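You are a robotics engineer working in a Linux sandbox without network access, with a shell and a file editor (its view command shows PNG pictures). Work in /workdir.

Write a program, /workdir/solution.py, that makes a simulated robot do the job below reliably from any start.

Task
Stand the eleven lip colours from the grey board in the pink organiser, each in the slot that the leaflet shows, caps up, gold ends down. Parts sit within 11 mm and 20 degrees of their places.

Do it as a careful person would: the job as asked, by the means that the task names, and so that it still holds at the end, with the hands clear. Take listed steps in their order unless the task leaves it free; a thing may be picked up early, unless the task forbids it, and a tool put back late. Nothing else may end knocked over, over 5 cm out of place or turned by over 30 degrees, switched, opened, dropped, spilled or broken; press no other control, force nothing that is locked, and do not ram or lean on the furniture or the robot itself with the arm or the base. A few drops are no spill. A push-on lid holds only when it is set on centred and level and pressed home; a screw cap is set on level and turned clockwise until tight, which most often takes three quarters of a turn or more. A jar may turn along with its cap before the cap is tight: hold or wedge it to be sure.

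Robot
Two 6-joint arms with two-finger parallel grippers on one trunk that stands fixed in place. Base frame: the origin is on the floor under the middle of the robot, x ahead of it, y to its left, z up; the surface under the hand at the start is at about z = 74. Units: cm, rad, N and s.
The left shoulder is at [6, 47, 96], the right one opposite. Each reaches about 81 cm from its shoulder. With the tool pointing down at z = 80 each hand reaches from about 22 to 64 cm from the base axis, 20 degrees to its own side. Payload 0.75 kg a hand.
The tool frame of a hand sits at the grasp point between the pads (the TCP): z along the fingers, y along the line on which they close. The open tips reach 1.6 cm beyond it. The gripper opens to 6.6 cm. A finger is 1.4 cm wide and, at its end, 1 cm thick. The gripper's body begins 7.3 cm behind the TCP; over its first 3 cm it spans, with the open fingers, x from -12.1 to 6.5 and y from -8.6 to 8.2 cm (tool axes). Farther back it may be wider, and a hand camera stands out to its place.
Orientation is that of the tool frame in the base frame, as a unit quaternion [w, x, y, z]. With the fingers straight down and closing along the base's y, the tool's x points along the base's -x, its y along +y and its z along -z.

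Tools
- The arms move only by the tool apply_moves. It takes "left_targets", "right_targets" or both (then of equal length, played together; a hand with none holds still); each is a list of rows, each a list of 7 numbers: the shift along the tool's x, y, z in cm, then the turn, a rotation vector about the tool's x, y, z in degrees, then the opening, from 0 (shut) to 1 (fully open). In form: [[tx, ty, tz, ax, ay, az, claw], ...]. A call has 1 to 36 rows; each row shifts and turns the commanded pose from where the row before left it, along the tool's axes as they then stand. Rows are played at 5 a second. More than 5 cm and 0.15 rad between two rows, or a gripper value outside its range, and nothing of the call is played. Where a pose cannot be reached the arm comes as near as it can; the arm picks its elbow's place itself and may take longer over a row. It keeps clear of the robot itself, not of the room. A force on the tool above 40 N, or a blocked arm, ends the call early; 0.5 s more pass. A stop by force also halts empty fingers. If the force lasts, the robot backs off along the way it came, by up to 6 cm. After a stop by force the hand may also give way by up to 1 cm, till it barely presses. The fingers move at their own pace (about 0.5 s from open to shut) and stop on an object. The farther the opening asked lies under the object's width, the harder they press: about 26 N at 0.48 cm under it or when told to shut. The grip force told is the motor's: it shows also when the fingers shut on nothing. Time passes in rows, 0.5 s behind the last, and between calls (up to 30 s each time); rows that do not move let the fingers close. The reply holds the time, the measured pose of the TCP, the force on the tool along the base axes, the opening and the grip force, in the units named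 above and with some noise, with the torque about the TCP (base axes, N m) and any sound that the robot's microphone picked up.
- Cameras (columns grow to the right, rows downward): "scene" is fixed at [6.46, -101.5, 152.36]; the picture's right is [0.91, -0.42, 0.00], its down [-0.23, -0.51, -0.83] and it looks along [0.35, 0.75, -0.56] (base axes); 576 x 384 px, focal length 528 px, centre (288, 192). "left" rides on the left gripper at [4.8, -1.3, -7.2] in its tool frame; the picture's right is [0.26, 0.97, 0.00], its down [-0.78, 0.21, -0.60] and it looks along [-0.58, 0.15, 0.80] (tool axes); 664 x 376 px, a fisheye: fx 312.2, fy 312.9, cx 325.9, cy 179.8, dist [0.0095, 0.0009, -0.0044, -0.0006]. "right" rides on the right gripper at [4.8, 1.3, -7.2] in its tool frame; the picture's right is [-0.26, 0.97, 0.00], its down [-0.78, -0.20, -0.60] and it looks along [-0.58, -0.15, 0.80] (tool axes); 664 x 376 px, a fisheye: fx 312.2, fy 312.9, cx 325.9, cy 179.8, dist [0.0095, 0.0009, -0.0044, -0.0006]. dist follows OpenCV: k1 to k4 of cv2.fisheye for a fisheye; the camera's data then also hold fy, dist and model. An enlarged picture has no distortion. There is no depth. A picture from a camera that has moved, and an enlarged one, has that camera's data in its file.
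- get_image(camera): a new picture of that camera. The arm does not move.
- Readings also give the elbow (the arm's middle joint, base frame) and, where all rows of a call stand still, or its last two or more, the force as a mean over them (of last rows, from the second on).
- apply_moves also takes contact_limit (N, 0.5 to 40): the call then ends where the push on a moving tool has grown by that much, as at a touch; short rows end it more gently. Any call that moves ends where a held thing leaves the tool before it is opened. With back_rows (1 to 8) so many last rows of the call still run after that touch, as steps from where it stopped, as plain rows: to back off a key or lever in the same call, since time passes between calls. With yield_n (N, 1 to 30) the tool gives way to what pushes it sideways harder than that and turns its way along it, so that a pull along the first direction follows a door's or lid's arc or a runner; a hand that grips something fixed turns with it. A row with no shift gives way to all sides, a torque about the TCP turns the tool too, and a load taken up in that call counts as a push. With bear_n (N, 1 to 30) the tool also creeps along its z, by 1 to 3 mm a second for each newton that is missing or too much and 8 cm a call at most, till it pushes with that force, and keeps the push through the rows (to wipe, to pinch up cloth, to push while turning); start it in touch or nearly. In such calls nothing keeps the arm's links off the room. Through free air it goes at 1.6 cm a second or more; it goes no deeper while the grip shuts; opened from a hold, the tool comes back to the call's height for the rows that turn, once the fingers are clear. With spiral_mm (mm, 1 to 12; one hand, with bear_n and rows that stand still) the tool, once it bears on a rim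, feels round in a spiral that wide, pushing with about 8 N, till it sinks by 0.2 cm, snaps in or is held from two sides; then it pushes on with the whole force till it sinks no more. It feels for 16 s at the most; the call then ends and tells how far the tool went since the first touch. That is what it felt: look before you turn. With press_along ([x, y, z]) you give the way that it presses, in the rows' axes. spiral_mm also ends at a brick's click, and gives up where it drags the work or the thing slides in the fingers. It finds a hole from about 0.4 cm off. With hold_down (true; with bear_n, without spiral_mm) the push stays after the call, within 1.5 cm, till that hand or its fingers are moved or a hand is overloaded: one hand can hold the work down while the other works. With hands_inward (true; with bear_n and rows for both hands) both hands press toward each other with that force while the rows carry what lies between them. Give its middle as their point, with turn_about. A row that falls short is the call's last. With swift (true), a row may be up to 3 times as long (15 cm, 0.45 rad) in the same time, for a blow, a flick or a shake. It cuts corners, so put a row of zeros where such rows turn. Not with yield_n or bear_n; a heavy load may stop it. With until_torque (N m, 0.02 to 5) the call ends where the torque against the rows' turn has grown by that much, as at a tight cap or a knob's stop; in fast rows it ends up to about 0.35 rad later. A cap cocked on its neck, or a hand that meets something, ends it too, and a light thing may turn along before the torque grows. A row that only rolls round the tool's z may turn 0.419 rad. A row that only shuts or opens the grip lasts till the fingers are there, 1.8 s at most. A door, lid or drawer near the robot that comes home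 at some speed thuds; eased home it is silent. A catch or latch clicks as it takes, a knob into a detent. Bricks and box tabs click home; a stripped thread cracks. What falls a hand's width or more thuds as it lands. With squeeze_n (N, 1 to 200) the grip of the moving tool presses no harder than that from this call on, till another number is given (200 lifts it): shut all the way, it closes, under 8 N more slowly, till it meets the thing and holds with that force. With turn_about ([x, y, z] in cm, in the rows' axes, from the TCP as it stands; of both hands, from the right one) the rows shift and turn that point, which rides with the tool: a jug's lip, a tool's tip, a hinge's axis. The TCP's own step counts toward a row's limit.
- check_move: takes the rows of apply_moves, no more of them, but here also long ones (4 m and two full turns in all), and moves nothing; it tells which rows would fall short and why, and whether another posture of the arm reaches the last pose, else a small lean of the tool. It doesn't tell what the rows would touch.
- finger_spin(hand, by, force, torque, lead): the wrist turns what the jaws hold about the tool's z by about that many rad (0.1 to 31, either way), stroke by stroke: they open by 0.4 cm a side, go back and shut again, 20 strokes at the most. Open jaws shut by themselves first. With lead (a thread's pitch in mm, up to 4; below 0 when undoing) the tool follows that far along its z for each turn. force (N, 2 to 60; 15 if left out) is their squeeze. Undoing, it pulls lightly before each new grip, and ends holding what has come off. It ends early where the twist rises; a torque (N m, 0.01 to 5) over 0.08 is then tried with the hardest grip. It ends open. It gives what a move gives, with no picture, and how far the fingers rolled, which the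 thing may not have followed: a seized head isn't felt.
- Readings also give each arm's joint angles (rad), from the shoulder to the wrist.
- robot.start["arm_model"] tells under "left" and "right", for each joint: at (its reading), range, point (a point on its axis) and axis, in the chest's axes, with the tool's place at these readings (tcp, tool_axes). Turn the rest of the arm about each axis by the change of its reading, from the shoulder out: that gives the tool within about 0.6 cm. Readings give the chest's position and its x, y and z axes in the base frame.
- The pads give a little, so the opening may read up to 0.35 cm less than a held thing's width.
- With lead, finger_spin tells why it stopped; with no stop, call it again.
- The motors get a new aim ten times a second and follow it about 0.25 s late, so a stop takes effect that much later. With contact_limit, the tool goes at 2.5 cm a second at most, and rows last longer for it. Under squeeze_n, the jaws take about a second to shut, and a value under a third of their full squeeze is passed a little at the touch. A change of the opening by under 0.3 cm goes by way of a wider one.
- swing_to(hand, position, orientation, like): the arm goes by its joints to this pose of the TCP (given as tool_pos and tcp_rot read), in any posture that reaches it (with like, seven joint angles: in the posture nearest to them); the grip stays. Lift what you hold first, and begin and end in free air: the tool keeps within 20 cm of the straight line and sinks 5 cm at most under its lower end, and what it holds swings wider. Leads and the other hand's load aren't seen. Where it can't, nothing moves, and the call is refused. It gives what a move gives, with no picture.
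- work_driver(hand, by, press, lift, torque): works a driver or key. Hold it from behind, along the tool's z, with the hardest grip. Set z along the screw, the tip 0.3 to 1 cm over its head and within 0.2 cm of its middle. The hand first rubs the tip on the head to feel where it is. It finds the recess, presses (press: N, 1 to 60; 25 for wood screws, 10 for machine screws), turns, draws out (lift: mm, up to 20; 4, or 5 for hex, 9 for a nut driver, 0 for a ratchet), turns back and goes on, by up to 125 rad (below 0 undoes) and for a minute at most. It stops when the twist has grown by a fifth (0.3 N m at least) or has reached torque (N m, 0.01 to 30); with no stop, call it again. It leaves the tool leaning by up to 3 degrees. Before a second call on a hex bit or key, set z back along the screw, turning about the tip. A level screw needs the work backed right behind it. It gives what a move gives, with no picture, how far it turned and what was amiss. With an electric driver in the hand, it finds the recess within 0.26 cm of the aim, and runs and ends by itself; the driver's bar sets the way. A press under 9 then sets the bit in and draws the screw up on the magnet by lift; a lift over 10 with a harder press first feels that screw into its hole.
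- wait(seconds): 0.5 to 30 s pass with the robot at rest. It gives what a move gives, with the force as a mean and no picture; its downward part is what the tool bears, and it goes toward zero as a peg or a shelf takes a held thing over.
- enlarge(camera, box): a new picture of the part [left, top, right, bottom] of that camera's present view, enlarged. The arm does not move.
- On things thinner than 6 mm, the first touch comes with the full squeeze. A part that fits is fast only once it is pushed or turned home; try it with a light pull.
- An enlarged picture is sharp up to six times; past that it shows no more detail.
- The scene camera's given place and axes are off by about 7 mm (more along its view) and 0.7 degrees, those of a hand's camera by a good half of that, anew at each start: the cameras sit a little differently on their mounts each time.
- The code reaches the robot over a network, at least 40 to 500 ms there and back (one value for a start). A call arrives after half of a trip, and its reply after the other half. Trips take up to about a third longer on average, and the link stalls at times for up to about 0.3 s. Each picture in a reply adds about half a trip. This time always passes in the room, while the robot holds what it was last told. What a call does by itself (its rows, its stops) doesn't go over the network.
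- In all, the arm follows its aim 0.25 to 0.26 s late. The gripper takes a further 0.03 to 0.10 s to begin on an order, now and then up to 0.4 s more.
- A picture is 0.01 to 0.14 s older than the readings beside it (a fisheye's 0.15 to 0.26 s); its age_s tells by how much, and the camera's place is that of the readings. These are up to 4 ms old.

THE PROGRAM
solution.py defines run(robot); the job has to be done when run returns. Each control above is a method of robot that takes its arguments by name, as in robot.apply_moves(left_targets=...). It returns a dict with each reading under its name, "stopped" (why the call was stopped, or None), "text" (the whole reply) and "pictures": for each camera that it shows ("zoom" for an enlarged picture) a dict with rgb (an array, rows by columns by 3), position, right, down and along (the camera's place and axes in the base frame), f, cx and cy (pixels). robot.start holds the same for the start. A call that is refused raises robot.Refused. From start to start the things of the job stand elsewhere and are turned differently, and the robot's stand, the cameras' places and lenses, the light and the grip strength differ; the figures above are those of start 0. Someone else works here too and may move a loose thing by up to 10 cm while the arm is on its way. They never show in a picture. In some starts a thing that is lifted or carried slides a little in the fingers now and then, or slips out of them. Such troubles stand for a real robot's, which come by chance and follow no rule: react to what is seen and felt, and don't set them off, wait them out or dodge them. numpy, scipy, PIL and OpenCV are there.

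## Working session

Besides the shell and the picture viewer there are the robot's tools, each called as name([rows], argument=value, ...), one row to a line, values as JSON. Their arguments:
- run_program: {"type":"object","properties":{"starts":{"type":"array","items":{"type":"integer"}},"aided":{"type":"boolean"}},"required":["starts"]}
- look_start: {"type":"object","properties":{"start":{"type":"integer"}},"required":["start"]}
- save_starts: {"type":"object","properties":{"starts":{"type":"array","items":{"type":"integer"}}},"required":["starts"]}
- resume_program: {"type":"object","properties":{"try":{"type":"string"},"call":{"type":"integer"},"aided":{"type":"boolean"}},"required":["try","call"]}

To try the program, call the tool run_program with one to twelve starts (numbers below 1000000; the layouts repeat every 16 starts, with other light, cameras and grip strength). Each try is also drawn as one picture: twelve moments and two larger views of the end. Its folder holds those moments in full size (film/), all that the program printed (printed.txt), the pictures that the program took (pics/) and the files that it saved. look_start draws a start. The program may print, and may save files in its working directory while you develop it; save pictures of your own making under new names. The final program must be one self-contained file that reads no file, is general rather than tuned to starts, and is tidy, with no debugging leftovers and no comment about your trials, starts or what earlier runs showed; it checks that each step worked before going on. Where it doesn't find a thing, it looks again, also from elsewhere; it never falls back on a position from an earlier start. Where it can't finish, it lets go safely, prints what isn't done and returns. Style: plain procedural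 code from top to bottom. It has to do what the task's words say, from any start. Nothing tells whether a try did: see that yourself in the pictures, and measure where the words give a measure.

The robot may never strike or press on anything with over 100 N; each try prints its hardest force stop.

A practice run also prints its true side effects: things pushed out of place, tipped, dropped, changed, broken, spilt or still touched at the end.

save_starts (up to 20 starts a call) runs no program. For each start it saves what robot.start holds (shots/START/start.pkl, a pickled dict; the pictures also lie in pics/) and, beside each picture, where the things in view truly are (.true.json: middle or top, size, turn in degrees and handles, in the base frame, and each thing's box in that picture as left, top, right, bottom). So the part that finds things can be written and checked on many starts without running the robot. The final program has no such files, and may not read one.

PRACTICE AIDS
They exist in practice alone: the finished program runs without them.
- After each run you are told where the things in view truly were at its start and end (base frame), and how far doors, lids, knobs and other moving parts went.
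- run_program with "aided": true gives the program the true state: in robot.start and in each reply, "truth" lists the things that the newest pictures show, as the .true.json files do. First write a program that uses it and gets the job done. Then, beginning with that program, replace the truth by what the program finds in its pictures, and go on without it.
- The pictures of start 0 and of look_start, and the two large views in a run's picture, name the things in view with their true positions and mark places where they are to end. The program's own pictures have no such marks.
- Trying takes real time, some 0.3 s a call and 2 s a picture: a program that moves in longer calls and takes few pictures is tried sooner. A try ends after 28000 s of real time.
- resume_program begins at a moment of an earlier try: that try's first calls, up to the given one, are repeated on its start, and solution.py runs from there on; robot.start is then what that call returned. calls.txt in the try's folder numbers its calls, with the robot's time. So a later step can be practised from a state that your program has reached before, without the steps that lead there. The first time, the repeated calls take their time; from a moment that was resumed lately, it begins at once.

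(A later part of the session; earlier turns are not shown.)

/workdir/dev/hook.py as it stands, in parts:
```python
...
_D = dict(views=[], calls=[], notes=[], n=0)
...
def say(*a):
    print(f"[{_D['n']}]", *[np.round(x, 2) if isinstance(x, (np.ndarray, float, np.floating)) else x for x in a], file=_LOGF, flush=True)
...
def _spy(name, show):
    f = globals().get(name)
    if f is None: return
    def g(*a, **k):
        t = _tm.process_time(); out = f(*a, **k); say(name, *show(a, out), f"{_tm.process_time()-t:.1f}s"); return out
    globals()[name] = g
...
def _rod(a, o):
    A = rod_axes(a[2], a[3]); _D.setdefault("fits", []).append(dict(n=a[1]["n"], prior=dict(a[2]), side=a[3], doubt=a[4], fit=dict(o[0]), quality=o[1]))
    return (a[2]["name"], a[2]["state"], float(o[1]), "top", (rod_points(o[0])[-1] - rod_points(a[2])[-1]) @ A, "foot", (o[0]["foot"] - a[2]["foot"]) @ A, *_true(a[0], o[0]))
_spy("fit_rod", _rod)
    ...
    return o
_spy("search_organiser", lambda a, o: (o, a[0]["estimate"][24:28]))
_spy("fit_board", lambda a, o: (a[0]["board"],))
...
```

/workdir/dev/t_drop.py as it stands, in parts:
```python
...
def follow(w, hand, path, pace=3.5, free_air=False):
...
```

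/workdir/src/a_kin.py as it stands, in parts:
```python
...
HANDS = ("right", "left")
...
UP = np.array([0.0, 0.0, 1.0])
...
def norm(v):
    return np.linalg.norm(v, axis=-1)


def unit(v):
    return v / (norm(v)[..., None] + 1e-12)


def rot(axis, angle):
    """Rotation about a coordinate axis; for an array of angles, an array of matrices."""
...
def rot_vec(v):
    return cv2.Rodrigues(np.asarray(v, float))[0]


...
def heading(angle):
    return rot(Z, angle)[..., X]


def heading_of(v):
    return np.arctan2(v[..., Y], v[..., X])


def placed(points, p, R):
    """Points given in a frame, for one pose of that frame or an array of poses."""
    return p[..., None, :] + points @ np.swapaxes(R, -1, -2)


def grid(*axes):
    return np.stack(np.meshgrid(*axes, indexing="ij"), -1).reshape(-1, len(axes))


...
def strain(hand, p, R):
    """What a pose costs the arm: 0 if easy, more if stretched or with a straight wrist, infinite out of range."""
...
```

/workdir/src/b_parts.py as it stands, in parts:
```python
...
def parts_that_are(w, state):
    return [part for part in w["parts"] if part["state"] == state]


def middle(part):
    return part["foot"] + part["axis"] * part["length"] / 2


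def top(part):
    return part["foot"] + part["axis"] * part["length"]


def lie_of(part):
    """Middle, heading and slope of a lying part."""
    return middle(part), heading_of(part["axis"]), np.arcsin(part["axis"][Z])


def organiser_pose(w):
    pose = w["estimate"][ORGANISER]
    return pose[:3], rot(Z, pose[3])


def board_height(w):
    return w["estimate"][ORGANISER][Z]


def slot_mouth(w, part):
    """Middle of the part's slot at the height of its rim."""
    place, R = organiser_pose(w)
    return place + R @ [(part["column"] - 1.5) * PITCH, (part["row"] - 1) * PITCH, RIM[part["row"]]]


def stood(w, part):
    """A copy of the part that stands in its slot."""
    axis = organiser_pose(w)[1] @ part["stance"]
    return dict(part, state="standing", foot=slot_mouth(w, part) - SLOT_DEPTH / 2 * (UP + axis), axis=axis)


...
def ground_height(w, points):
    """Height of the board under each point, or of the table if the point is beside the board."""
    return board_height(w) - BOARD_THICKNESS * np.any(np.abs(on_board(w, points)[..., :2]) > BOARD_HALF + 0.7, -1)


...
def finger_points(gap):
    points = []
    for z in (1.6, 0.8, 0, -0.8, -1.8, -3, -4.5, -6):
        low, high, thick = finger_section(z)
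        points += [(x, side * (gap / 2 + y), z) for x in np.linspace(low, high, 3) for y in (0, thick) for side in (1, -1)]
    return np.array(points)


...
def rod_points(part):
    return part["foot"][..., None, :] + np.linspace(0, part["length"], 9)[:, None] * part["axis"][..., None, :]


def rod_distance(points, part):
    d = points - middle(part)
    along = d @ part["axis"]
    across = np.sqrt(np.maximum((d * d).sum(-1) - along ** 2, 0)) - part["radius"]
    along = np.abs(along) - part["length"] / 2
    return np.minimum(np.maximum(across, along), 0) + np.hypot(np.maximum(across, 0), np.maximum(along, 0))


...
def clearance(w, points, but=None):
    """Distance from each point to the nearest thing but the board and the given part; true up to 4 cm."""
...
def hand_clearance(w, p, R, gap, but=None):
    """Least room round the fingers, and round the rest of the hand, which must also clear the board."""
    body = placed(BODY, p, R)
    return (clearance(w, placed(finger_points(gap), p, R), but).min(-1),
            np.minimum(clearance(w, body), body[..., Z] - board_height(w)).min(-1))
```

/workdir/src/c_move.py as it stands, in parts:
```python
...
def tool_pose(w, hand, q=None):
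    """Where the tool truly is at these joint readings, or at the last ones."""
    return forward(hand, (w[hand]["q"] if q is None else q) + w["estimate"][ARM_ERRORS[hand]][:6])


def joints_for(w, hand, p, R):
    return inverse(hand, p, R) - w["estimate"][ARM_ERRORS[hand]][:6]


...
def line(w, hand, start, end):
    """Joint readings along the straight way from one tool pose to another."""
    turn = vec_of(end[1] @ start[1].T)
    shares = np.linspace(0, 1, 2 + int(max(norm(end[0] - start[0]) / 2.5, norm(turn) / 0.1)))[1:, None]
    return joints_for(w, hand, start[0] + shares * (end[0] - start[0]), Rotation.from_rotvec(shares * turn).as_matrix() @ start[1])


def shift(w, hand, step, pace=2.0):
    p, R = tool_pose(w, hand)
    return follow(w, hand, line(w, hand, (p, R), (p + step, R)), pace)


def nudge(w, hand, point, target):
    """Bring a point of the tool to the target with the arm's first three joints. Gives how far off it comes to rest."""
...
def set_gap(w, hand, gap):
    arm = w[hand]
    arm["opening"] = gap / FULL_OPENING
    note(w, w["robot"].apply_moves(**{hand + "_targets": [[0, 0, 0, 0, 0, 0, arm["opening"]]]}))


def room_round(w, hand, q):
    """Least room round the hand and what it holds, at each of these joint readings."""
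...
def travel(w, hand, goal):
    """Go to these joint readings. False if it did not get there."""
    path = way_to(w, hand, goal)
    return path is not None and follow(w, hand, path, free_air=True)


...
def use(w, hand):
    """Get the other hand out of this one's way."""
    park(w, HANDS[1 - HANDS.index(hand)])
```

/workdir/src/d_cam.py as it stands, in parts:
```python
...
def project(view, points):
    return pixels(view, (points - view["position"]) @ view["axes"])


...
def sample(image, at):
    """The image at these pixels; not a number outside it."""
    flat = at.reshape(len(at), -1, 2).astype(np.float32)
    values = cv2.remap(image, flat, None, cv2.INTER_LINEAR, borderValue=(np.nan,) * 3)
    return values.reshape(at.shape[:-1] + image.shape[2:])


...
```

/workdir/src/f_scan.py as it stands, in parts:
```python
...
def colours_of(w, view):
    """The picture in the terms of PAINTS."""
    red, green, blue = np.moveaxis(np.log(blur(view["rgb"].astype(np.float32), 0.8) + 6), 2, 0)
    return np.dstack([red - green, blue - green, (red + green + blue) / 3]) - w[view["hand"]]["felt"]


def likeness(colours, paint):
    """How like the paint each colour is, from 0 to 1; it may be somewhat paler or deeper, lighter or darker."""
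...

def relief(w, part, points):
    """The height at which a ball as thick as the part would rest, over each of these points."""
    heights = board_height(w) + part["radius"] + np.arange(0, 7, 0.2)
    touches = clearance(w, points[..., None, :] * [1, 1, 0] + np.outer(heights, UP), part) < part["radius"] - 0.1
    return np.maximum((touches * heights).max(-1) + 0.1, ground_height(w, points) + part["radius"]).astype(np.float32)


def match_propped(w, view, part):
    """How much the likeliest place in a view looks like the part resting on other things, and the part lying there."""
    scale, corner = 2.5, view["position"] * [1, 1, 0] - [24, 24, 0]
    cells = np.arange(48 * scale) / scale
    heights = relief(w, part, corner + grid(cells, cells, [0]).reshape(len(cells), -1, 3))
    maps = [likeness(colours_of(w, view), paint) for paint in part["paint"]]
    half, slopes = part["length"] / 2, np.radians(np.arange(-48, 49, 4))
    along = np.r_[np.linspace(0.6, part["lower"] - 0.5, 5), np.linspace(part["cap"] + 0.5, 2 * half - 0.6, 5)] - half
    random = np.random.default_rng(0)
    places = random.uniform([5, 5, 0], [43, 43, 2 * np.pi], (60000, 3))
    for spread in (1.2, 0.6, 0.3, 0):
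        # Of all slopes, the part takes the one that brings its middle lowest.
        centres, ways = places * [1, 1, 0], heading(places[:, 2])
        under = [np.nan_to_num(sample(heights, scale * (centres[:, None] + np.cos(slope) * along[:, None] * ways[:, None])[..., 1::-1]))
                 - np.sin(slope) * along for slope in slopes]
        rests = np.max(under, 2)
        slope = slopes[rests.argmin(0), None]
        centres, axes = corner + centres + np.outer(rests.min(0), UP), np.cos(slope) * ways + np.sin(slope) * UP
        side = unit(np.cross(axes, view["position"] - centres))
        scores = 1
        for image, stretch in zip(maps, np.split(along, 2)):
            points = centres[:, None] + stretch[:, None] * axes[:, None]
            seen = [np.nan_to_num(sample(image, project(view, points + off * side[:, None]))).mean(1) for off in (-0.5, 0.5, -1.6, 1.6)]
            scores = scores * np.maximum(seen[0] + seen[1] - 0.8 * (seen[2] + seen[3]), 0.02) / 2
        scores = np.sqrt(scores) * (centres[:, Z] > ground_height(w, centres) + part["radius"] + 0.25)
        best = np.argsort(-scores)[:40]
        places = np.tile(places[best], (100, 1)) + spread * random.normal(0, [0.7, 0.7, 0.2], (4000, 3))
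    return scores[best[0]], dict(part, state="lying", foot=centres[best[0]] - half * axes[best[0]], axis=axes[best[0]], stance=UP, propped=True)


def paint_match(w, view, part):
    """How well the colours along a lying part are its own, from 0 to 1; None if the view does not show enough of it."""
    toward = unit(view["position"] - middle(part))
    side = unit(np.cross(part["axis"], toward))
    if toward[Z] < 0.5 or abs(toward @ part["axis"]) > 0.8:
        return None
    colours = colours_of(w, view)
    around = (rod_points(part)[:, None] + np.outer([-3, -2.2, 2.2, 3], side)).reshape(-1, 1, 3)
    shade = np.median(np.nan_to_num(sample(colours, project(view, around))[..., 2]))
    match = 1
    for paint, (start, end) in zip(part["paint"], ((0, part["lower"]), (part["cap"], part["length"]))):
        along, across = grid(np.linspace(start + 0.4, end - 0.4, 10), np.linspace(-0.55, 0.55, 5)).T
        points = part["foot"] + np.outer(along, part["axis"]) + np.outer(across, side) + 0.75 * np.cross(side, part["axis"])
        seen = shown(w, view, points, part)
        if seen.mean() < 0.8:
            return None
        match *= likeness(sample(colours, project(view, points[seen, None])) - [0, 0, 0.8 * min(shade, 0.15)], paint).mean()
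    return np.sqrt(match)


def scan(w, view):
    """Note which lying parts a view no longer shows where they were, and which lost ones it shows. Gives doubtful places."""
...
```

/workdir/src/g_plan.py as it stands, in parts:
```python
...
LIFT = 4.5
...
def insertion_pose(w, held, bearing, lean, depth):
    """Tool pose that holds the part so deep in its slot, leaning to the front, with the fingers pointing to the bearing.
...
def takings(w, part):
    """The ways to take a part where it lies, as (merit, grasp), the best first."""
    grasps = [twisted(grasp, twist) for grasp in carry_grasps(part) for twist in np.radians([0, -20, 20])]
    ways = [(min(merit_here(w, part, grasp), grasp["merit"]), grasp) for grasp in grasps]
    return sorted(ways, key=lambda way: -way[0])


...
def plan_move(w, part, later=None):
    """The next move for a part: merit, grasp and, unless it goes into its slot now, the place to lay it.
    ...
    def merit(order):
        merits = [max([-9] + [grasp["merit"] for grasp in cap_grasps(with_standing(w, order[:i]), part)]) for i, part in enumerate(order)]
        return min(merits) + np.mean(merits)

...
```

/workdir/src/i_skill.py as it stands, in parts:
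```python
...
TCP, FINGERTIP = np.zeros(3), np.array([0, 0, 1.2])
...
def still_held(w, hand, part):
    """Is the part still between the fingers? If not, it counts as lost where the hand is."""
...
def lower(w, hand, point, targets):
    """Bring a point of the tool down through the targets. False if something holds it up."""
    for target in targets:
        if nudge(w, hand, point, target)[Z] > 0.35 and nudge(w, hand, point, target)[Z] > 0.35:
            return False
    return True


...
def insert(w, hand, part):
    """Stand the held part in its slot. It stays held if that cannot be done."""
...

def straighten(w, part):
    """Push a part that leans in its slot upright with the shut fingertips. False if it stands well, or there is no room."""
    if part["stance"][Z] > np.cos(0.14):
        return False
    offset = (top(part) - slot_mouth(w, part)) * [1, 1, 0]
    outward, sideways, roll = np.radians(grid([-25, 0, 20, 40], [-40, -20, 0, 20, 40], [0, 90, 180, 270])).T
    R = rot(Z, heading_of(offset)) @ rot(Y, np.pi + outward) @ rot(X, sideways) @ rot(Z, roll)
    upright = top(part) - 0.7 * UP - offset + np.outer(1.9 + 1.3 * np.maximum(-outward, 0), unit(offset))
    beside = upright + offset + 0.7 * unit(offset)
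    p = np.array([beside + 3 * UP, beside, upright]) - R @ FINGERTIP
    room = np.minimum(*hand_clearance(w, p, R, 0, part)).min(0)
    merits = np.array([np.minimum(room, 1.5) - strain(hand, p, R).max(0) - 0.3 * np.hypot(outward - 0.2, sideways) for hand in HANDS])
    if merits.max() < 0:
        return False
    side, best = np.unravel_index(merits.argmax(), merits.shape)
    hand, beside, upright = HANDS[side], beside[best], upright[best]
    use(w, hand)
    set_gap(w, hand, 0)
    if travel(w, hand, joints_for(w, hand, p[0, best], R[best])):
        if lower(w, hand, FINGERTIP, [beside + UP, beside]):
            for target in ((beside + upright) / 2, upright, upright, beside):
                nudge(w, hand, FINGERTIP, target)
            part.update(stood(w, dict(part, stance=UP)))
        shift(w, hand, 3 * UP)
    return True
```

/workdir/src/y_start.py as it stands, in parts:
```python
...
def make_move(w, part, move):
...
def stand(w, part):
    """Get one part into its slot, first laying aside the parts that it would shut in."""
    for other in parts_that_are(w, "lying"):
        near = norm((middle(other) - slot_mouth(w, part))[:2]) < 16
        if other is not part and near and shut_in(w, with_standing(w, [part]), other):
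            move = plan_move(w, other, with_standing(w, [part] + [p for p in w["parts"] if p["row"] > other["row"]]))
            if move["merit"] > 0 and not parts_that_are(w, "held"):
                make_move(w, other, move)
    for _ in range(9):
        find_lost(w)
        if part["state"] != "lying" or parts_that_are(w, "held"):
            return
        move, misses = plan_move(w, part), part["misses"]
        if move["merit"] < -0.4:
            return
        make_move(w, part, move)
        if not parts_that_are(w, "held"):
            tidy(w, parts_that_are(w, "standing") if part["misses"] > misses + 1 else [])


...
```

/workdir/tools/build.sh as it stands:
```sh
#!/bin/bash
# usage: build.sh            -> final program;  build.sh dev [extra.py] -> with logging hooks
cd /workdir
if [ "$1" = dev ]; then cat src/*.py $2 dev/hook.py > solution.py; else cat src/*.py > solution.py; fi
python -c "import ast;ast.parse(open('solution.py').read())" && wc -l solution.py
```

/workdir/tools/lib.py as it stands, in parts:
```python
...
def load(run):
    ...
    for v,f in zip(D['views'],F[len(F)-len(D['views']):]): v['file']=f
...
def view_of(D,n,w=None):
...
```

```bash
cd /workdir && python - <<'E'
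s=open('src/f_scan.py').read()
a=s.index('def relief(');b=s.index('def paint_match(')
s=s[:a]+'''def relief(w, part, points):
    """The height at which a ball as thick as the part would rest, over each of these points."""
    heights = board_height(w) + part["radius"] + np.arange(0, 7, 0.2)
    touches = clearance(w, points[..., None, :] + np.outer(heights, UP), part) < part["radius"] - 0.1
    return np.maximum((touches * heights).max(-1) + 0.1, ground_height(w, points) + part["radius"]).astype(np.float32)


def match_propped(w, view, part):
    """How much the likeliest place in a view looks like the part resting on other things, and the part lying there."""
    scale, corner = 2.5, view["position"] * [1, 1, 0] - [24, 24, 0]
    cells = corner + grid(*[np.arange(48 * scale) / scale] * 2, [0]).reshape(int(48 * scale), -1, 3)
    heights = relief(w, part, cells)
    props = cells[(heights > board_height(w) + 2) & (ground_height(w, cells) == board_height(w))]
    if not len(props):
        return 0, dict(part, propped=True)
    maps = [likeness(colours_of(w, view), paint) for paint in part["paint"]]
    half, slopes = part["length"] / 2, np.radians(np.arange(-48, 49, 4))
    along = np.r_[np.linspace(0.6, part["lower"] - 0.5, 5), np.linspace(part["cap"] + 0.5, 2 * half - 0.6, 5)] - half
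    random = np.random.default_rng(0)
    turns = random.uniform(0, 2 * np.pi, 30000)
    places = random.choice(props, len(turns)) + random.uniform(-half, half, (len(turns), 1)) * heading(turns)
    for spread in (1.2, 0.6, 0.3, 0):
        # Of all slopes, the part takes the one that brings its middle lowest.
        reach = along[:, None] * heading(turns)[:, None]
        rests = np.array([(np.nan_to_num(sample(heights, scale * (places[:, None] + np.cos(slope) * reach - corner)[..., 1::-1]))
                           - np.sin(slope) * along).max(1) for slope in slopes])
        centres, axes = places + np.outer(rests.min(0), UP), (rot(Z, turns) @ rot(Y, -slopes[rests.argmin(0)]))[..., X]
        side = unit(np.cross(axes, view["position"] - centres))
        scores = centres[:, Z] > ground_height(w, centres) + part["radius"] + 0.25
        for image, stretch in zip(maps, np.split(along, 2)):
            points = centres[:, None] + stretch[:, None] * axes[:, None]
            seen = [np.nan_to_num(sample(image, project(view, points + off * side[:, None]))).mean(1) for off in (-0.5, 0.5, -1.6, 1.6)]
            scores = scores * np.sqrt(np.maximum(seen[0] + seen[1] - 0.8 * (seen[2] + seen[3]), 0.02) / 2)
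        best = np.tile(np.argsort(-scores)[:40], 100)
        places = places[best] + spread * random.normal(0, [0.7, 0.7, 0], (len(best), 3))
        turns = turns[best] + spread * random.normal(0, 0.2, len(best))
    return scores[best[0]], dict(part, state="lying", foot=centres[best[0]] - half * axes[best[0]], axis=axes[best[0]], stance=UP, propped=True)


'''+s[b:]
open('src/f_scan.py','w').write(s)
E
python tools/propeval.py 017
```

```text
start49 277 green gloss lost tilt 67 z 77.6 | s 0.97 1.4s [ 0.29 -0.23 -0.01] 70 | q 0.66 [0.03 0.1  0.02] 68 pm 0.96
start49 284 green gloss lost tilt 67 z 77.6 | s 0.96 1.4s [-0.12 -0.15  0.01] 66 | q 0.72 [ 0.03  0.08 -0.05] 67 pm 0.91
start49 288 green gloss lost tilt 67 z 77.6 | s 0.24 1.3s [ 1.79  1.07 -1.1 ] 82 | q 0.35 [ 0.52  0.81 -1.6 ] 76 pm None
start49 291 green gloss lost tilt 67 z 77.6 | s 0.89 1.4s [ 0.49 -0.24 -0.14] 70 | q 0.62 [ 0.21  0.06 -0.89] 70 pm 0.95
start54 285 orange tint lost tilt 94 z 77.7 | s 0.24 1.1s [ 0.9   1.61 -0.7 ] 70 | q 0.16 [ 1.7   1.22 -0.25] 65 pm 0.73
start54 287 orange tint lost tilt 94 z 77.7 | s 0.51 1.0s [ 0.01  0.04 -0.18] 82 | q 0.69 [ 0.07 -0.05 -0.2 ] 89 pm 0.59
start54 290 orange tint lost tilt 94 z 77.7 | s 0.14 0.9s [ 14.27 -20.29   2.91] 42 | q 0.12 [ 14.92 -19.97   4.1 ] 40 pm 0.05
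start54 292 orange tint lost tilt 94 z 77.7 | s 0.22 0.9s [ 15.13 -16.65   4.76] 74 | q 0.00 [ 15.13 -16.65   4.76] 74 pm None
start54 295 orange tint lost tilt 94 z 77.7 | s 0.77 0.9s [-0.17  0.11 -0.15] 86 | q 0.68 [ 0.05 -0.05 -0.23] 85 pm 0.59
start57 203 green gloss lost tilt 66 z 77.7 | s 0.90 0.9s [ 0.14 -0.24 -0.09] 66 | q 0.66 [0.04 0.06 0.09] 66 pm 0.89
start57 205 green gloss lost tilt 66 z 77.7 | s 0.97 0.9s [ 0.27 -0.4  -0.09] 66 | q 0.67 [0.08 0.04 0.06] 66 pm 0.93
start57 207 green gloss lost tilt 66 z 77.7 | s 0.68 0.9s [0.48 0.08 0.05] 66 | q 0.63 [ 0.16 -0.01  0.04] 67 pm None
start57 211 green gloss lost tilt 66 z 77.7 | s 0.61 0.9s [ 0.95 -0.84 -0.31] 70 | q 0.52 [ 0.62 -0.36 -0.97] 69 pm None
start57 213 green gloss lost tilt 66 z 77.7 | s 0.06 0.9s [-10.98  22.25  -0.1 ] 90 | q 0.37 [-9.87 22.67 -0.71] 87 pm 0.0
start57 376 green gloss missing tilt 65 z 77.8 | s 0.54 0.9s [-0.51  0.51  0.11] 62 | q 0.64 [-0.76  0.44  0.39] 63 pm None
start57 390 green gloss missing tilt 65 z 77.8 | s 0.60 0.9s [-0.49 -0.15  0.11] 62 | q 0.64 [-0.79  0.36  0.03] 63 pm 0.84
start57 404 green gloss missing tilt 65 z 77.8 | s 0.73 0.9s [-0.75  0.29  0.11] 62 | q 0.66 [-0.78  0.38  0.12] 66 pm 0.85
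start57 406 green gloss missing tilt 65 z 77.8 | s 0.10 0.9s [ -8.43 -19.78  -0.2 ] 90 | q 0.38 [ -9.4  -19.34  -0.57] 89 pm 0.0
start57 409 green gloss missing tilt 65 z 77.8 | s 0.85 0.9s [-0.53 -0.    0.11] 62 | q 0.63 [-0.66  0.29 -0.25] 66 pm None
start57 434 green gloss missing tilt 64 z 77.9 | s 0.19 0.9s [-8.22  4.84  1.1 ] 90 | q 0.37 [-7.75  4.62  1.04] 90 pm 0.0
start57 438 green gloss missing tilt 64 z 77.9 | s 0.10 0.9s [-6.73 23.82 -1.25] 46 | q 0.36 [-6.56 23.81 -1.52] 35 pm None
start57 445 green gloss missing tilt 64 z 77.9 | s 0.18 0.9s [-3.96  6.66  3.93] 62 | q 0.24 [-3.34  7.87  4.04] 63 pm None
start57 449 green gloss missing tilt 64 z 77.9 | s 0.10 0.9s [-5.83 23.95 -1.35] 42 | q 0.18 [-5.01 23.61 -2.05] 48 pm None
start57 459 green gloss missing tilt 64 z 77.9 | s 0.18 0.9s [-3.21  6.63  4.18] 62 | q 0.24 [-3.46  7.61  4.68] 63 pm None
start57 748 green gloss missing tilt 66 z 77.7 | s 0.94 0.9s [0.05 0.05 0.48] 70 | q 0.63 [ 0.01 -0.02  0.44] 64 pm 0.98
start57 762 green gloss missing tilt 66 z 77.7 | s 0.85 0.9s [-0.1   0.06  0.51] 70 | q 0.57 [ 0.03 -0.02  0.02] 66 pm 0.93
start57 776 green gloss missing tilt 66 z 77.7 | s 0.78 0.9s [ 0.14 -0.05  0.62] 70 | q 0.63 [-0.01 -0.01  0.13] 66 pm 0.93
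start57 790 green gloss missing tilt 66 z 77.7 | s 0.61 1.0s [ 0.07 -0.03  0.31] 66 | q 0.66 [-0.08 -0.08  0.31] 67 pm None
start57 801 green gloss missing tilt 66 z 77.7 | s 0.26 0.9s [-6.    1.31  1.49] 42 | q 0.27 [-7.4   0.94  1.24] 35 pm None
start57 812 green gloss missing tilt 70 z 77.4 | s 0.17 1.0s [-7.94  4.61  4.75] 66 | q 0.44 [-8.24  5.01  4.35] 54 pm 0.0
start57 816 green gloss missing tilt 70 z 77.4 | s 0.10 1.0s [-10.89  18.25   1.06] 54 | q 0.00 [-10.89  18.25   1.06] 54 pm None
start57 828 green gloss missing tilt 70 z 77.4 | s 0.74 1.0s [ 0.41 -0.01  0.18] 74 | q 0.59 [ 0.25 -0.06  0.01] 72 pm 0.89
start57 839 green gloss missing tilt 70 z 77.4 | s 0.96 1.0s [-0.6   0.57  1.48] 54 | q 0.63 [-0.69  0.68  1.28] 68 pm None
start57 853 green gloss missing tilt 70 z 77.4 | s 0.11 1.0s [-0.45 -0.27  0.51] 62 | q 0.00 [-0.45 -0.27  0.51] 62 pm None
start57 856 green gloss lost tilt 70 z 77.4 | s 0.76 1.0s [ 0.72 -0.62 -0.35] 74 | q 0.60 [ 0.43 -0.35 -0.34] 84 pm 0.88
start57 862 green gloss lost tilt 70 z 77.4 | s 0.29 1.0s [ 1.28 -0.46 -0.1 ] 78 | q 0.51 [ 0.29 -0.25 -0.33] 81 pm 0.81
```

```bash
cd /workdir && cat > tools/propneg.py <<'E'
import sys;sys.path.insert(0,'/workdir/tools')
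from lib import *
# false alarms: mark a lying or standing part as lost and scan
rng=np.random.default_rng(1);N=0;res={}
for d in sorted(sum((glob.glob(f'/workdir/runs/{a}*') for a in sys.argv[1:]),[])):
    D=load(d);vs=[v for v in D['views'] if not v['zoom'] and v['n']>70]
    for i in rng.choice(len(vs),10,replace=False):
        w,view=view_of(D,vs[i]['n'])
        ps=[p for p in w['parts'] if p['state'] in('lying','standing')]
        if not ps or parts_that_are(w,'lost'): continue
        part=ps[rng.integers(len(ps))];old=dict(part);part['state']='lost'
        scan(w,view);k=(old['state'],part['state'],part['propped']);res[k]=res.get(k,0)+1
        if part['state']=='lying' and (part['propped'] or norm(middle(part)-middle(old))>1): print(d[-7:],vs[i]['n'],part['name'],k,middle(part)-middle(old),np.degrees(lie_of(part)[2]).round())
print(res)
E
time python tools/propneg.py 014 015
```

```text
{('standing', 'lost', False): 70, ('lying', 'lying', False): 14, ('lying', 'lost', False): 49}
real	3m0.237s
user	3m17.048s
sys	0m11.828s
```

```bash
cd /workdir && python - <<'E'
def sub(f,a,b):
    s=open(f).read(); assert s.count(a)==1,(f,a,s.count(a)); open(f,'w').write(s.replace(a,b))
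s=open('src/i_skill.py').read()
a=s.index('def straighten(')
s=s[:a]+'''def plan_stroke(w, part, tips, R, cost):
    """Of several ways to lead the shut fingertips down beside a part and along it, the one with the best merit."""
    p = tips - R @ FINGERTIP
    room = np.minimum(*hand_clearance(w, p, R, 0, part)).min(0)
    merits = np.array([np.minimum(room, 1.5) - strain(hand, p, R).max(0) - cost for hand in HANDS])
    side, best = np.unravel_index(merits.argmax(), merits.shape)
    return dict(merit=merits.max(), hand=HANDS[side], tips=tips[:, best], p=p[:, best], R=R[best])


def begin_stroke(w, stroke):
    """Bring the shut fingertips down to where the stroke begins. False if they do not get there."""
    hand, beside = stroke["hand"], stroke["tips"][1]
    use(w, hand)
    set_gap(w, hand, 0)
    if not travel(w, hand, joints_for(w, hand, stroke["p"][0], stroke["R"])):
        return False
    if lower(w, hand, FINGERTIP, [beside + UP, beside]):
        return True
    shift(w, hand, 3 * UP)
    return False


def straighten(w, part):
    """Push a part that leans in its slot upright with the shut fingertips. False if it stands well, or there is no room."""
    if part["stance"][Z] > np.cos(0.14):
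        return False
    offset = (top(part) - slot_mouth(w, part)) * [1, 1, 0]
    outward, sideways, roll = np.radians(grid([-25, 0, 20, 40], [-40, -20, 0, 20, 40], [0, 90, 180, 270])).T
    R = rot(Z, heading_of(offset)) @ rot(Y, np.pi + outward) @ rot(X, sideways) @ rot(Z, roll)
    upright = top(part) - 0.7 * UP - offset + np.outer(1.9 + 1.3 * np.maximum(-outward, 0), unit(offset))
    beside = upright + offset + 0.7 * unit(offset)
    stroke = plan_stroke(w, part, np.array([beside + 3 * UP, beside, upright]), R, 0.3 * np.hypot(outward - 0.2, sideways))
    if stroke["merit"] >= 0 and begin_stroke(w, stroke):
        _, beside, upright = stroke["tips"]
        for target in ((beside + upright) / 2, upright, upright, beside):
            nudge(w, stroke["hand"], FINGERTIP, target)
        part.update(stood(w, dict(part, stance=UP)))
        shift(w, stroke["hand"], 3 * UP)
    return stroke["merit"] >= 0


def plan_push(w, part):
    """The best stroke that pushes a lying part along its length, to where it is easier to take; None if there is none."""
    outward, sideways, roll, aside = grid(np.radians([-20, 0, 20, 40]), np.radians(np.arange(-45, 46, 15)), np.arange(4) * np.pi / 2, [-0.4, 0, 0.4]).T
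    best, now = dict(merit=-0.2), takings(w, part)[0][0]
    for way, distance in grid([1, -1], [3, 5, 7.5]) if now < 0.1 and not part["propped"] else []:
        ahead = way * part["axis"]
        moved = dict(part, foot=part["foot"] + distance * ahead)
        then = takings(w, moved)[0][0]
        if then > now + 0.15 and ground_height(w, middle(moved)) == ground_height(w, middle(part)):
            R = rot(Z, heading_of(-ahead)) @ rot(Y, np.pi + outward) @ rot(X, sideways) @ rot(Z, roll)
            touch = middle(part) + 0.2 * UP + np.outer(aside, np.cross(UP, ahead))
            touch -= np.outer(part["length"] / 2 + 0.8 + 0.6 * np.maximum(-outward, 0), ahead)
            tips = touch + np.array([LIFT * UP - ahead, -ahead, distance / 2 * ahead, distance * ahead])[:, None]
            crowding = max(part["radius"] - 0.2 - clearance(w, rod_points(moved), part).min(), 0)
            cost = 0.2 * np.hypot(outward - 0.2, sideways) + 0.3 * np.abs(aside) + 0.02 * distance + 0.5 * crowding + max(0.6 - then, 0) - 0.4
            best = max(best, dict(plan_stroke(w, part, tips, R, cost), moved=moved), key=lambda stroke: stroke["merit"])
    return best if "moved" in best else None


def push_free(w, part):
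    """Slide a part out from where the fingers have no room round it. False if there is no need or no way."""
    stroke = plan_push(w, part)
    if stroke and begin_stroke(w, stroke):
        hand = stroke["hand"]
        follow(w, hand, line(w, hand, tool_pose(w, hand), (stroke["p"][-1], stroke["R"])), 0.8)
        shift(w, hand, LIFT * UP - 0.5 * unit(stroke["p"][-1] - stroke["p"][1]))
        part.update(stroke["moved"])
    for other in parts_that_are(w, "lying") if stroke else []:
        if rod_distance(rod_points(other), part).min() < 2:
            other["state"] = "lost"
    return stroke is not None
'''
open('src/i_skill.py','w').write(s)
sub('src/y_start.py','''        if move["merit"] < -0.4:
            return
        make_move(w, part, move)
''','''        if move["merit"] < 0.1 and push_free(w, part):
            continue
        if move["merit"] < -0.4:
            return
        make_move(w, part, move)
''')
E
cat > tools/pusheval.py <<'E'
import sys;sys.path.insert(0,'/workdir/tools')
from lib import *
for d in sorted(glob.glob('/workdir/runs/017*')):
    D=load(d);w,_=view_of(D,D['views'][-1]['n'])
    for p in parts_that_are(w,'lying'):
        t=time.process_time();s=plan_push(w,p);t=time.process_time()-t
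        print(d[-7:],p['name'],'now',round(takings(w,p)[0][0],2),f'{t:.1f}s',s and (round(s['merit'],2),s['hand'],(s['p'][-1]-s['p'][1]).round(1),s['R'][:,2].round(2),'then',round(takings(w,s['moved'])[0][0],2), round(plan_move(w,s['moved'])['merit'],2)))
        if s: print('    ',[x.round(2) for x in hand_clearance(w,s['p'],s['R'],0,p)], rod_distance(placed(finger_points(0),s['p'][1],s['R']),p).min().round(2), (placed(finger_points(0),s['p'][1],s['R'])[:,2].min()-board_height(w)).round(2))
E
python tools/pusheval.py
```

```text
start49 brown lipstick now -0.55 4.4s (np.float64(1.24), 'right', array([ 5.9, -1. ,  0. ]), array([-0.28,  0.31, -0.91]), 'then', np.float64(0.9), np.float64(0.8))
     [array([2.03, 1.18, 1.52, 1.9 ]), array([4.45, 1.64, 2.32, 2.72])] 0.34 0.47
start54 red gloss now -0.73 4.6s (np.float64(0.94), 'left', array([ 4. , -0.3,  0. ]), array([-0.,  0., -1.]), 'then', np.float64(0.87), np.float64(0.71))
     [array([3.76, 0.8 , 0.77, 0.76]), array([4.62, 2.07, 4.56, 6.06])] 0.8 0.68
start54 purple gloss now -0.76 4.6s (np.float64(0.89), 'left', array([-4. ,  0.3,  0. ]), array([-0.02, -0.26, -0.97]), 'then', np.float64(0.89), np.float64(0.69))
     [array([3.86, 0.83, 0.74, 0.75]), array([8.47, 7.54, 7.54, 7.54])] 0.81 0.49
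start57 orange tint now -1.82 5.3s (np.float64(0.89), 'right', array([-5.4,  2.7,  0. ]), array([-0.04,  0.58, -0.81]), 'then', np.float64(0.58), np.float64(0.48))
     [array([2.31, 1.22, 0.84, 0.84]), array([8.28, 3.78, 3.78, 3.67])] 0.9 0.2
start63 brown lipstick now -0.59 3.6s None
```

```bash
cd /workdir && python - <<'E'
import sys;sys.path.insert(0,'tools')
from lib import *
D=load('runs/017_start63');w,_=view_of(D,D['views'][-1]['n'])
p=parts_that_are(w,'lying')[0];pl,O=organiser_pose(w)
print((rod_points(p)[[0,-1]]-pl)@O, p['axis'],w['board'],pl)
for way,d in grid([1,-1],[3,5,7.5]):
    m=dict(p,foot=p['foot']+way*d*p['axis']);print(way,d,takings(w,m)[0][0],ground_height(w,middle(m)),clearance(w,rod_points(m),p).min())
_ps=plan_stroke
def plan_stroke(w,part,tips,R,cost):
    s=_ps(w,part,tips,R,cost);print(s['merit'],s['hand'],s['R'][:,2],hand_clearance(w,s['p'],s['R'],0,part));return s
import lib;lib.plan_stroke=plan_stroke
plan_push(w,p)
E
```

```text
[[12.84 -1.9   1.01]
 [ 5.94  1.04  1.01]] [-0.88  0.48  0.  ] [47.5  4.5  0. ] [39.71  1.46 74.73]
1.0 3.0 -0.6614115829491727 74.73450013203554 -1.0157689279880526
1.0 5.0 -1.4996788603163353 74.73450013203554 -1.4327236879491494
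1.0 7.5 -1.7722939689021973 74.73450013203554 -1.3220088061913815
-1.0 3.0 -0.5926153948162496 74.73450013203554 3.1518687848084674
-1.0 5.0 -0.5818960358937928 74.73450013203554 4.9914342307308
-1.0 7.5 -0.14637156933094272 74.73450013203554 6.395346784201503
-1.949045079252023 right [ 0.41  0.07 -0.91] (array([-0.69, -1.21, -0.61,  2.26]), array([-0.33, -0.66, -0.61, -0.77]))
```

```bash
cd /workdir && python - <<'E'
s=open('src/i_skill.py').read()
a=s.index('def plan_push(');b=s.index('def push_free(')
s=s[:a]+'''def plan_push(w, part):
    """The best stroke that pushes a lying part along or across its length, to where it is easier to take; None if there is none."""
    tilts = np.radians(np.arange(-45, 46, 15))
    outward, sideways, roll, aside = grid(tilts[2:], tilts, np.arange(4) * np.pi / 2, [-0.4, 0, 0.4]).T
    best, now = dict(merit=-0.2), takings(w, part)[0][0]
    for quarter, distance in grid(range(4), [3, 6, 9]) if now < 0.1 and not part["propped"] else []:
        ahead, across = rot(Z, quarter * np.pi / 2) @ part["axis"], quarter % 2
        moved = dict(part, foot=part["foot"] + distance * ahead)
        then = takings(w, moved)[0][0]
        if then > now + 0.15 and ground_height(w, middle(moved) + 3 * across * ahead) >= ground_height(w, middle(part)):
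            R = rot(Z, heading_of(-ahead)) @ rot(Y, np.pi + outward) @ rot(X, sideways) @ rot(Z, roll)
            behind = (part["radius"] if across else part["length"] / 2) + 0.8 + 0.6 * np.maximum(-outward, 0)
            touch = middle(part) + 0.2 * UP + np.outer(aside, np.cross(UP, ahead)) - np.outer(behind, ahead)
            tips = touch + np.array([LIFT * UP - ahead, -ahead, distance / 2 * ahead, distance * ahead])[:, None]
            swept = rod_points(part) + np.linspace(1, distance, 6)[:, None, None] * ahead
            crowding = max(part["radius"] - 0.2 - clearance(w, swept, part).min(), 0)
            cost = 0.2 * np.hypot(outward - 0.2, sideways) + 0.3 * np.abs(aside) + 0.02 * distance + crowding + max(0.6 - then, 0) - 0.4
            best = max(best, dict(plan_stroke(w, part, tips, R, cost), moved=moved), key=lambda stroke: stroke["merit"])
    return best if "moved" in best else None


'''+s[b:]
open('src/i_skill.py','w').write(s)
E
python tools/pusheval.py
cat > dev/t_drop2.py <<'E'


# ================= development only: let go of the held part close to the organiser, to practise the recovery
import random as _rnd
_come0 = come_to_slot
def come_to_slot(w, hand, plan):
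    held = w[hand]["held"]; seen = w.setdefault("dropped", set())
    _rnd.seed(int(w["estimate"][24] * 1e6) + _D["n"])
    if held["name"] in seen or _rnd.random() > 0.75: return _come0(w, hand, plan)
    seen.add(held["name"])
    hover, R = insertion_pose(w, held, plan["bearing"], plan["lean"], -3)
    R = rot_vec(np.array([_rnd.gauss(0, .2), _rnd.gauss(0, .2), 0])) @ R
    p = hover + np.array([_rnd.uniform(-7, 7), _rnd.uniform(-7, 7), 0])
    while room_round(w, hand, joints_for(w, hand, p, R)[None])[0] < 0.7 and p[2] < 100: p = p + UP
    if not np.isfinite(strain(hand, p, R)) or not travel(w, hand, joints_for(w, hand, p, R)): return _come0(w, hand, plan)
    set_gap(w, hand, 3.0); w["robot"].wait(seconds=1); set_gap(w, hand, 0)
    say("DROPPED at", tool_pose(w, hand)[0])
    still_held(w, hand, [q for q in w["parts"] if q["name"] == held["name"]][0])
    return False
E
python - <<'E'
s=open('/workdir/dev/hook.py').read()
s=s.replace('''_spy("search_organiser"''','''_spy("match_propped", lambda a, o: (a[2]["name"], float(o[0])))
_spy("plan_push", lambda a, o: (a[1]["name"], o and (round(float(o["merit"]), 2), o["hand"], (o["p"][-1] - o["p"][1]).round(1), o["R"][:, 2].round(2))))
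_spy("begin_stroke", lambda a, o: (o,))
_spy("search_organiser"''').replace('''return (a[2]["name"], a[2]["state"], float(o[1])''','''return (a[2]["name"], a[2]["state"] + "-propped" * a[2]["propped"], float(o[1])''')
open('/workdir/dev/hook.py','w').write(s)
E
cat tools/brief.sh; tools/build.sh dev dev/t_drop2.py
```

```text
start49 brown lipstick now -0.55 9.1s (np.float64(1.18), 'right', array([ 6.9, -1.1,  0. ]), array([-0.14,  0.53, -0.84]), 'then', np.float64(0.92), np.float64(0.82))
     [array([2.06, 1.16, 1.58, 2.05]), array([3.54, 2.61, 3.34, 3.34])] 0.57 0.39
start54 red gloss now -0.73 9.4s (np.float64(0.94), 'left', array([ 4. , -0.3,  0. ]), array([-0.,  0., -1.]), 'then', np.float64(0.87), np.float64(0.71))
     [array([3.76, 0.8 , 0.77, 0.76]), array([4.62, 2.07, 4.56, 6.06])] 0.8 0.68
start54 purple gloss now -0.76 8.9s (np.float64(0.89), 'left', array([-4. ,  0.3,  0. ]), array([-0.02, -0.26, -0.97]), 'then', np.float64(0.89), np.float64(0.69))
     [array([3.86, 0.83, 0.74, 0.75]), array([8.47, 7.54, 7.54, 7.54])] 0.81 0.49
start57 orange tint now -1.82 12.7s (np.float64(0.89), 'right', array([-6.3,  3.1,  0. ]), array([ 0.02,  0.55, -0.84]), 'then', np.float64(0.9), np.float64(0.58))
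     [array([2.3 , 1.21, 0.84, 0.84]), array([8.91, 4.41, 3.98, 3.55])] 0.94 0.24
start63 brown lipstick now -0.59 8.9s (np.float64(0.48), 'right', array([1.9, 3.5, 0. ]), array([ 0.  ,  0.55, -0.84]), 'then', np.float64(-0.41), np.float64(-0.56))
     [array([2.88, 1.5 , 1.39, 1.9 ]), array([5.95, 3.48, 3.41, 2.81])] 0.91 0.37
#!/bin/bash
# brief.sh RUNPREFIX : one short line per move, plus anything unusual
for d in /workdir/runs/$1*; do echo "== $(basename $d): $(cat $d/printed.txt | tail -2 | tr '\n' ' ' | cut -c1-200)"
awk '/plan_move/{m=$0; sub(/^\[[0-9]*\] plan_move /,"",m); gsub(/ +/," ",m); split(m,a," "); e=(a[3]=="EARLY"); mv=substr(a[1],1,3) substr(a[2],1,1) (e?"E":"") ":" a[3+e] substr(a[4+e],1,1) int(a[5+e]); if(a[3+e]<-0.4)printf "%s(giveup) ",mv}
/lower_into_slot False/{x=x "B"} /rims_in_place False/{x=x "R"} /stands .* False/{x=x "S"} /pick .* False/{x=x "P"} /left the tool/{x=x "!slip"} /STOPPED/&&!/left the tool/{x=x "!STOP"} /SHORT/{x=x "!short"} /SOUND/{x=x "!snd"} /REFUSED/{x=x "!ref"} /NOWAY/{x=x "!noway"} /DROPPED/{x=x "D"} /come_to_slot False/{x=x "C"} /straighten.*True/{x=x "^"} /straighten.*False/{x=x "v"}
/=====/{printf "%s%s%s%s ",$1,mv,($6=="standing"?"+":($6=="lying"?"-":"?")),x; x=""} /END/{print $1,x}' $d/log.txt; done
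1846 solution.py
```

```bash
cd /workdir && sed -i 's|/straighten.\*True/{x=x "^"}|/plan_push .* \\(/{x=x "U"} /begin_stroke False/{x=x "u"} /lying-propped/{x=x "/"} /straighten.*True/{x=x "^"}|' tools/brief.sh && python - <<'E'
import sys;sys.path.insert(0,'tools')
from lib import *
D=load('runs/017_start63');w,_=view_of(D,D['views'][-1]['n'])
p=parts_that_are(w,'lying')[0];pl,O=organiser_pose(w)
for k,d in grid([1,3],[3,6,9,12]):
    m=dict(p,foot=p['foot']+d*rot(Z,k*np.pi/2)@p['axis']);print(k,d,middle(m),takings(w,m)[0][0],clearance(w,rod_points(m),p).min())
import lib
_ps=lib.plan_stroke
def ps(w,part,tips,R,cost):
    s=_ps(w,part,tips,R,cost);print(round(s['merit'],2),s['hand'],s['p'][-1]-s['p'][1],s['R'][:,2],hand_clearance(w,s['p'],s['R'],0,part));return s
lib.plan_stroke=ps
plan_push(w,p)
E
```

```text
1 3 [47.59 -2.48 75.75] -0.46942661620101306 -0.520863269020895
1 6 [46.16 -5.12 75.75] 0.8732087371544301 0.2802114379043932
1 9 [44.73 -7.76 75.75] 0.9915044407846124 3.0395596067878916
1 12 [ 43.3  -10.39  75.75] 0.9915044407846124 5.798907775671389
3 3 [50.45  2.79 75.75] -0.40721852168983397 1.569804644050416
3 6 [51.88  5.43 75.75] 0.45771948965956755 3.6197789379781184
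3 9 [53.31  8.07 75.75] 0.8558030187017012 6.448222565838087
3 12 [54.74 10.7  75.75] 0.9770796326794897 7.111982344217764
-2.36 left [-3.34 -6.15  0.  ] [-0.1  -0.72 -0.68] (array([ 2.93,  2.06,  0.75, -0.25]), array([ 3.68,  2.02, -0.32, -0.51]))
-2.68 left [-4.77 -8.79  0.  ] [ 0.11 -0.34 -0.93] (array([1.36, 1.36, 0.3 , 0.2 ]), array([ 0.57, -0.34, -0.54, -0.44]))
-2.09 right [ 6.15 -3.34  0.  ] [ 0.34  0.11 -0.93] (array([-0.64, -1.23, -0.41,  1.65]), array([-0.39, -0.48, -0.19, -0.6 ]))
-2.26 right [ 8.79 -4.77  0.  ] [ 0.55 -0.   -0.84] (array([-0.81, -1.4 , -0.58,  2.21]), array([-0.33, -0.55, -0.83, -0.85]))
0.48 right [1.91 3.52 0.  ] [ 0.    0.55 -0.84] (array([2.88, 1.5 , 1.39, 1.9 ]), array([5.95, 3.48, 3.41, 2.81]))
0.4 right [3.34 6.15 0.  ] [ 0.1   0.72 -0.68] (array([2.48, 1.47, 1.36, 2.39]), array([4.92, 0.42, 0.42, 0.42]))
-0.38 left [4.77 8.79 0.  ] [ 0.11 -0.34 -0.93] (array([0.51, 0.17, 1.27, 3.49]), array([-0.15, -0.36, -0.41, -0.12]))
```

```bash
cd /workdir && sed -i 's/+ crowding + max(0.6 - then, 0) - 0.4/+ crowding + 1.3 * max(0.6 - then, 0) - 0.4/' src/i_skill.py && tools/build.sh dev dev/t_drop2.py
```

```text
1846 solution.py
```

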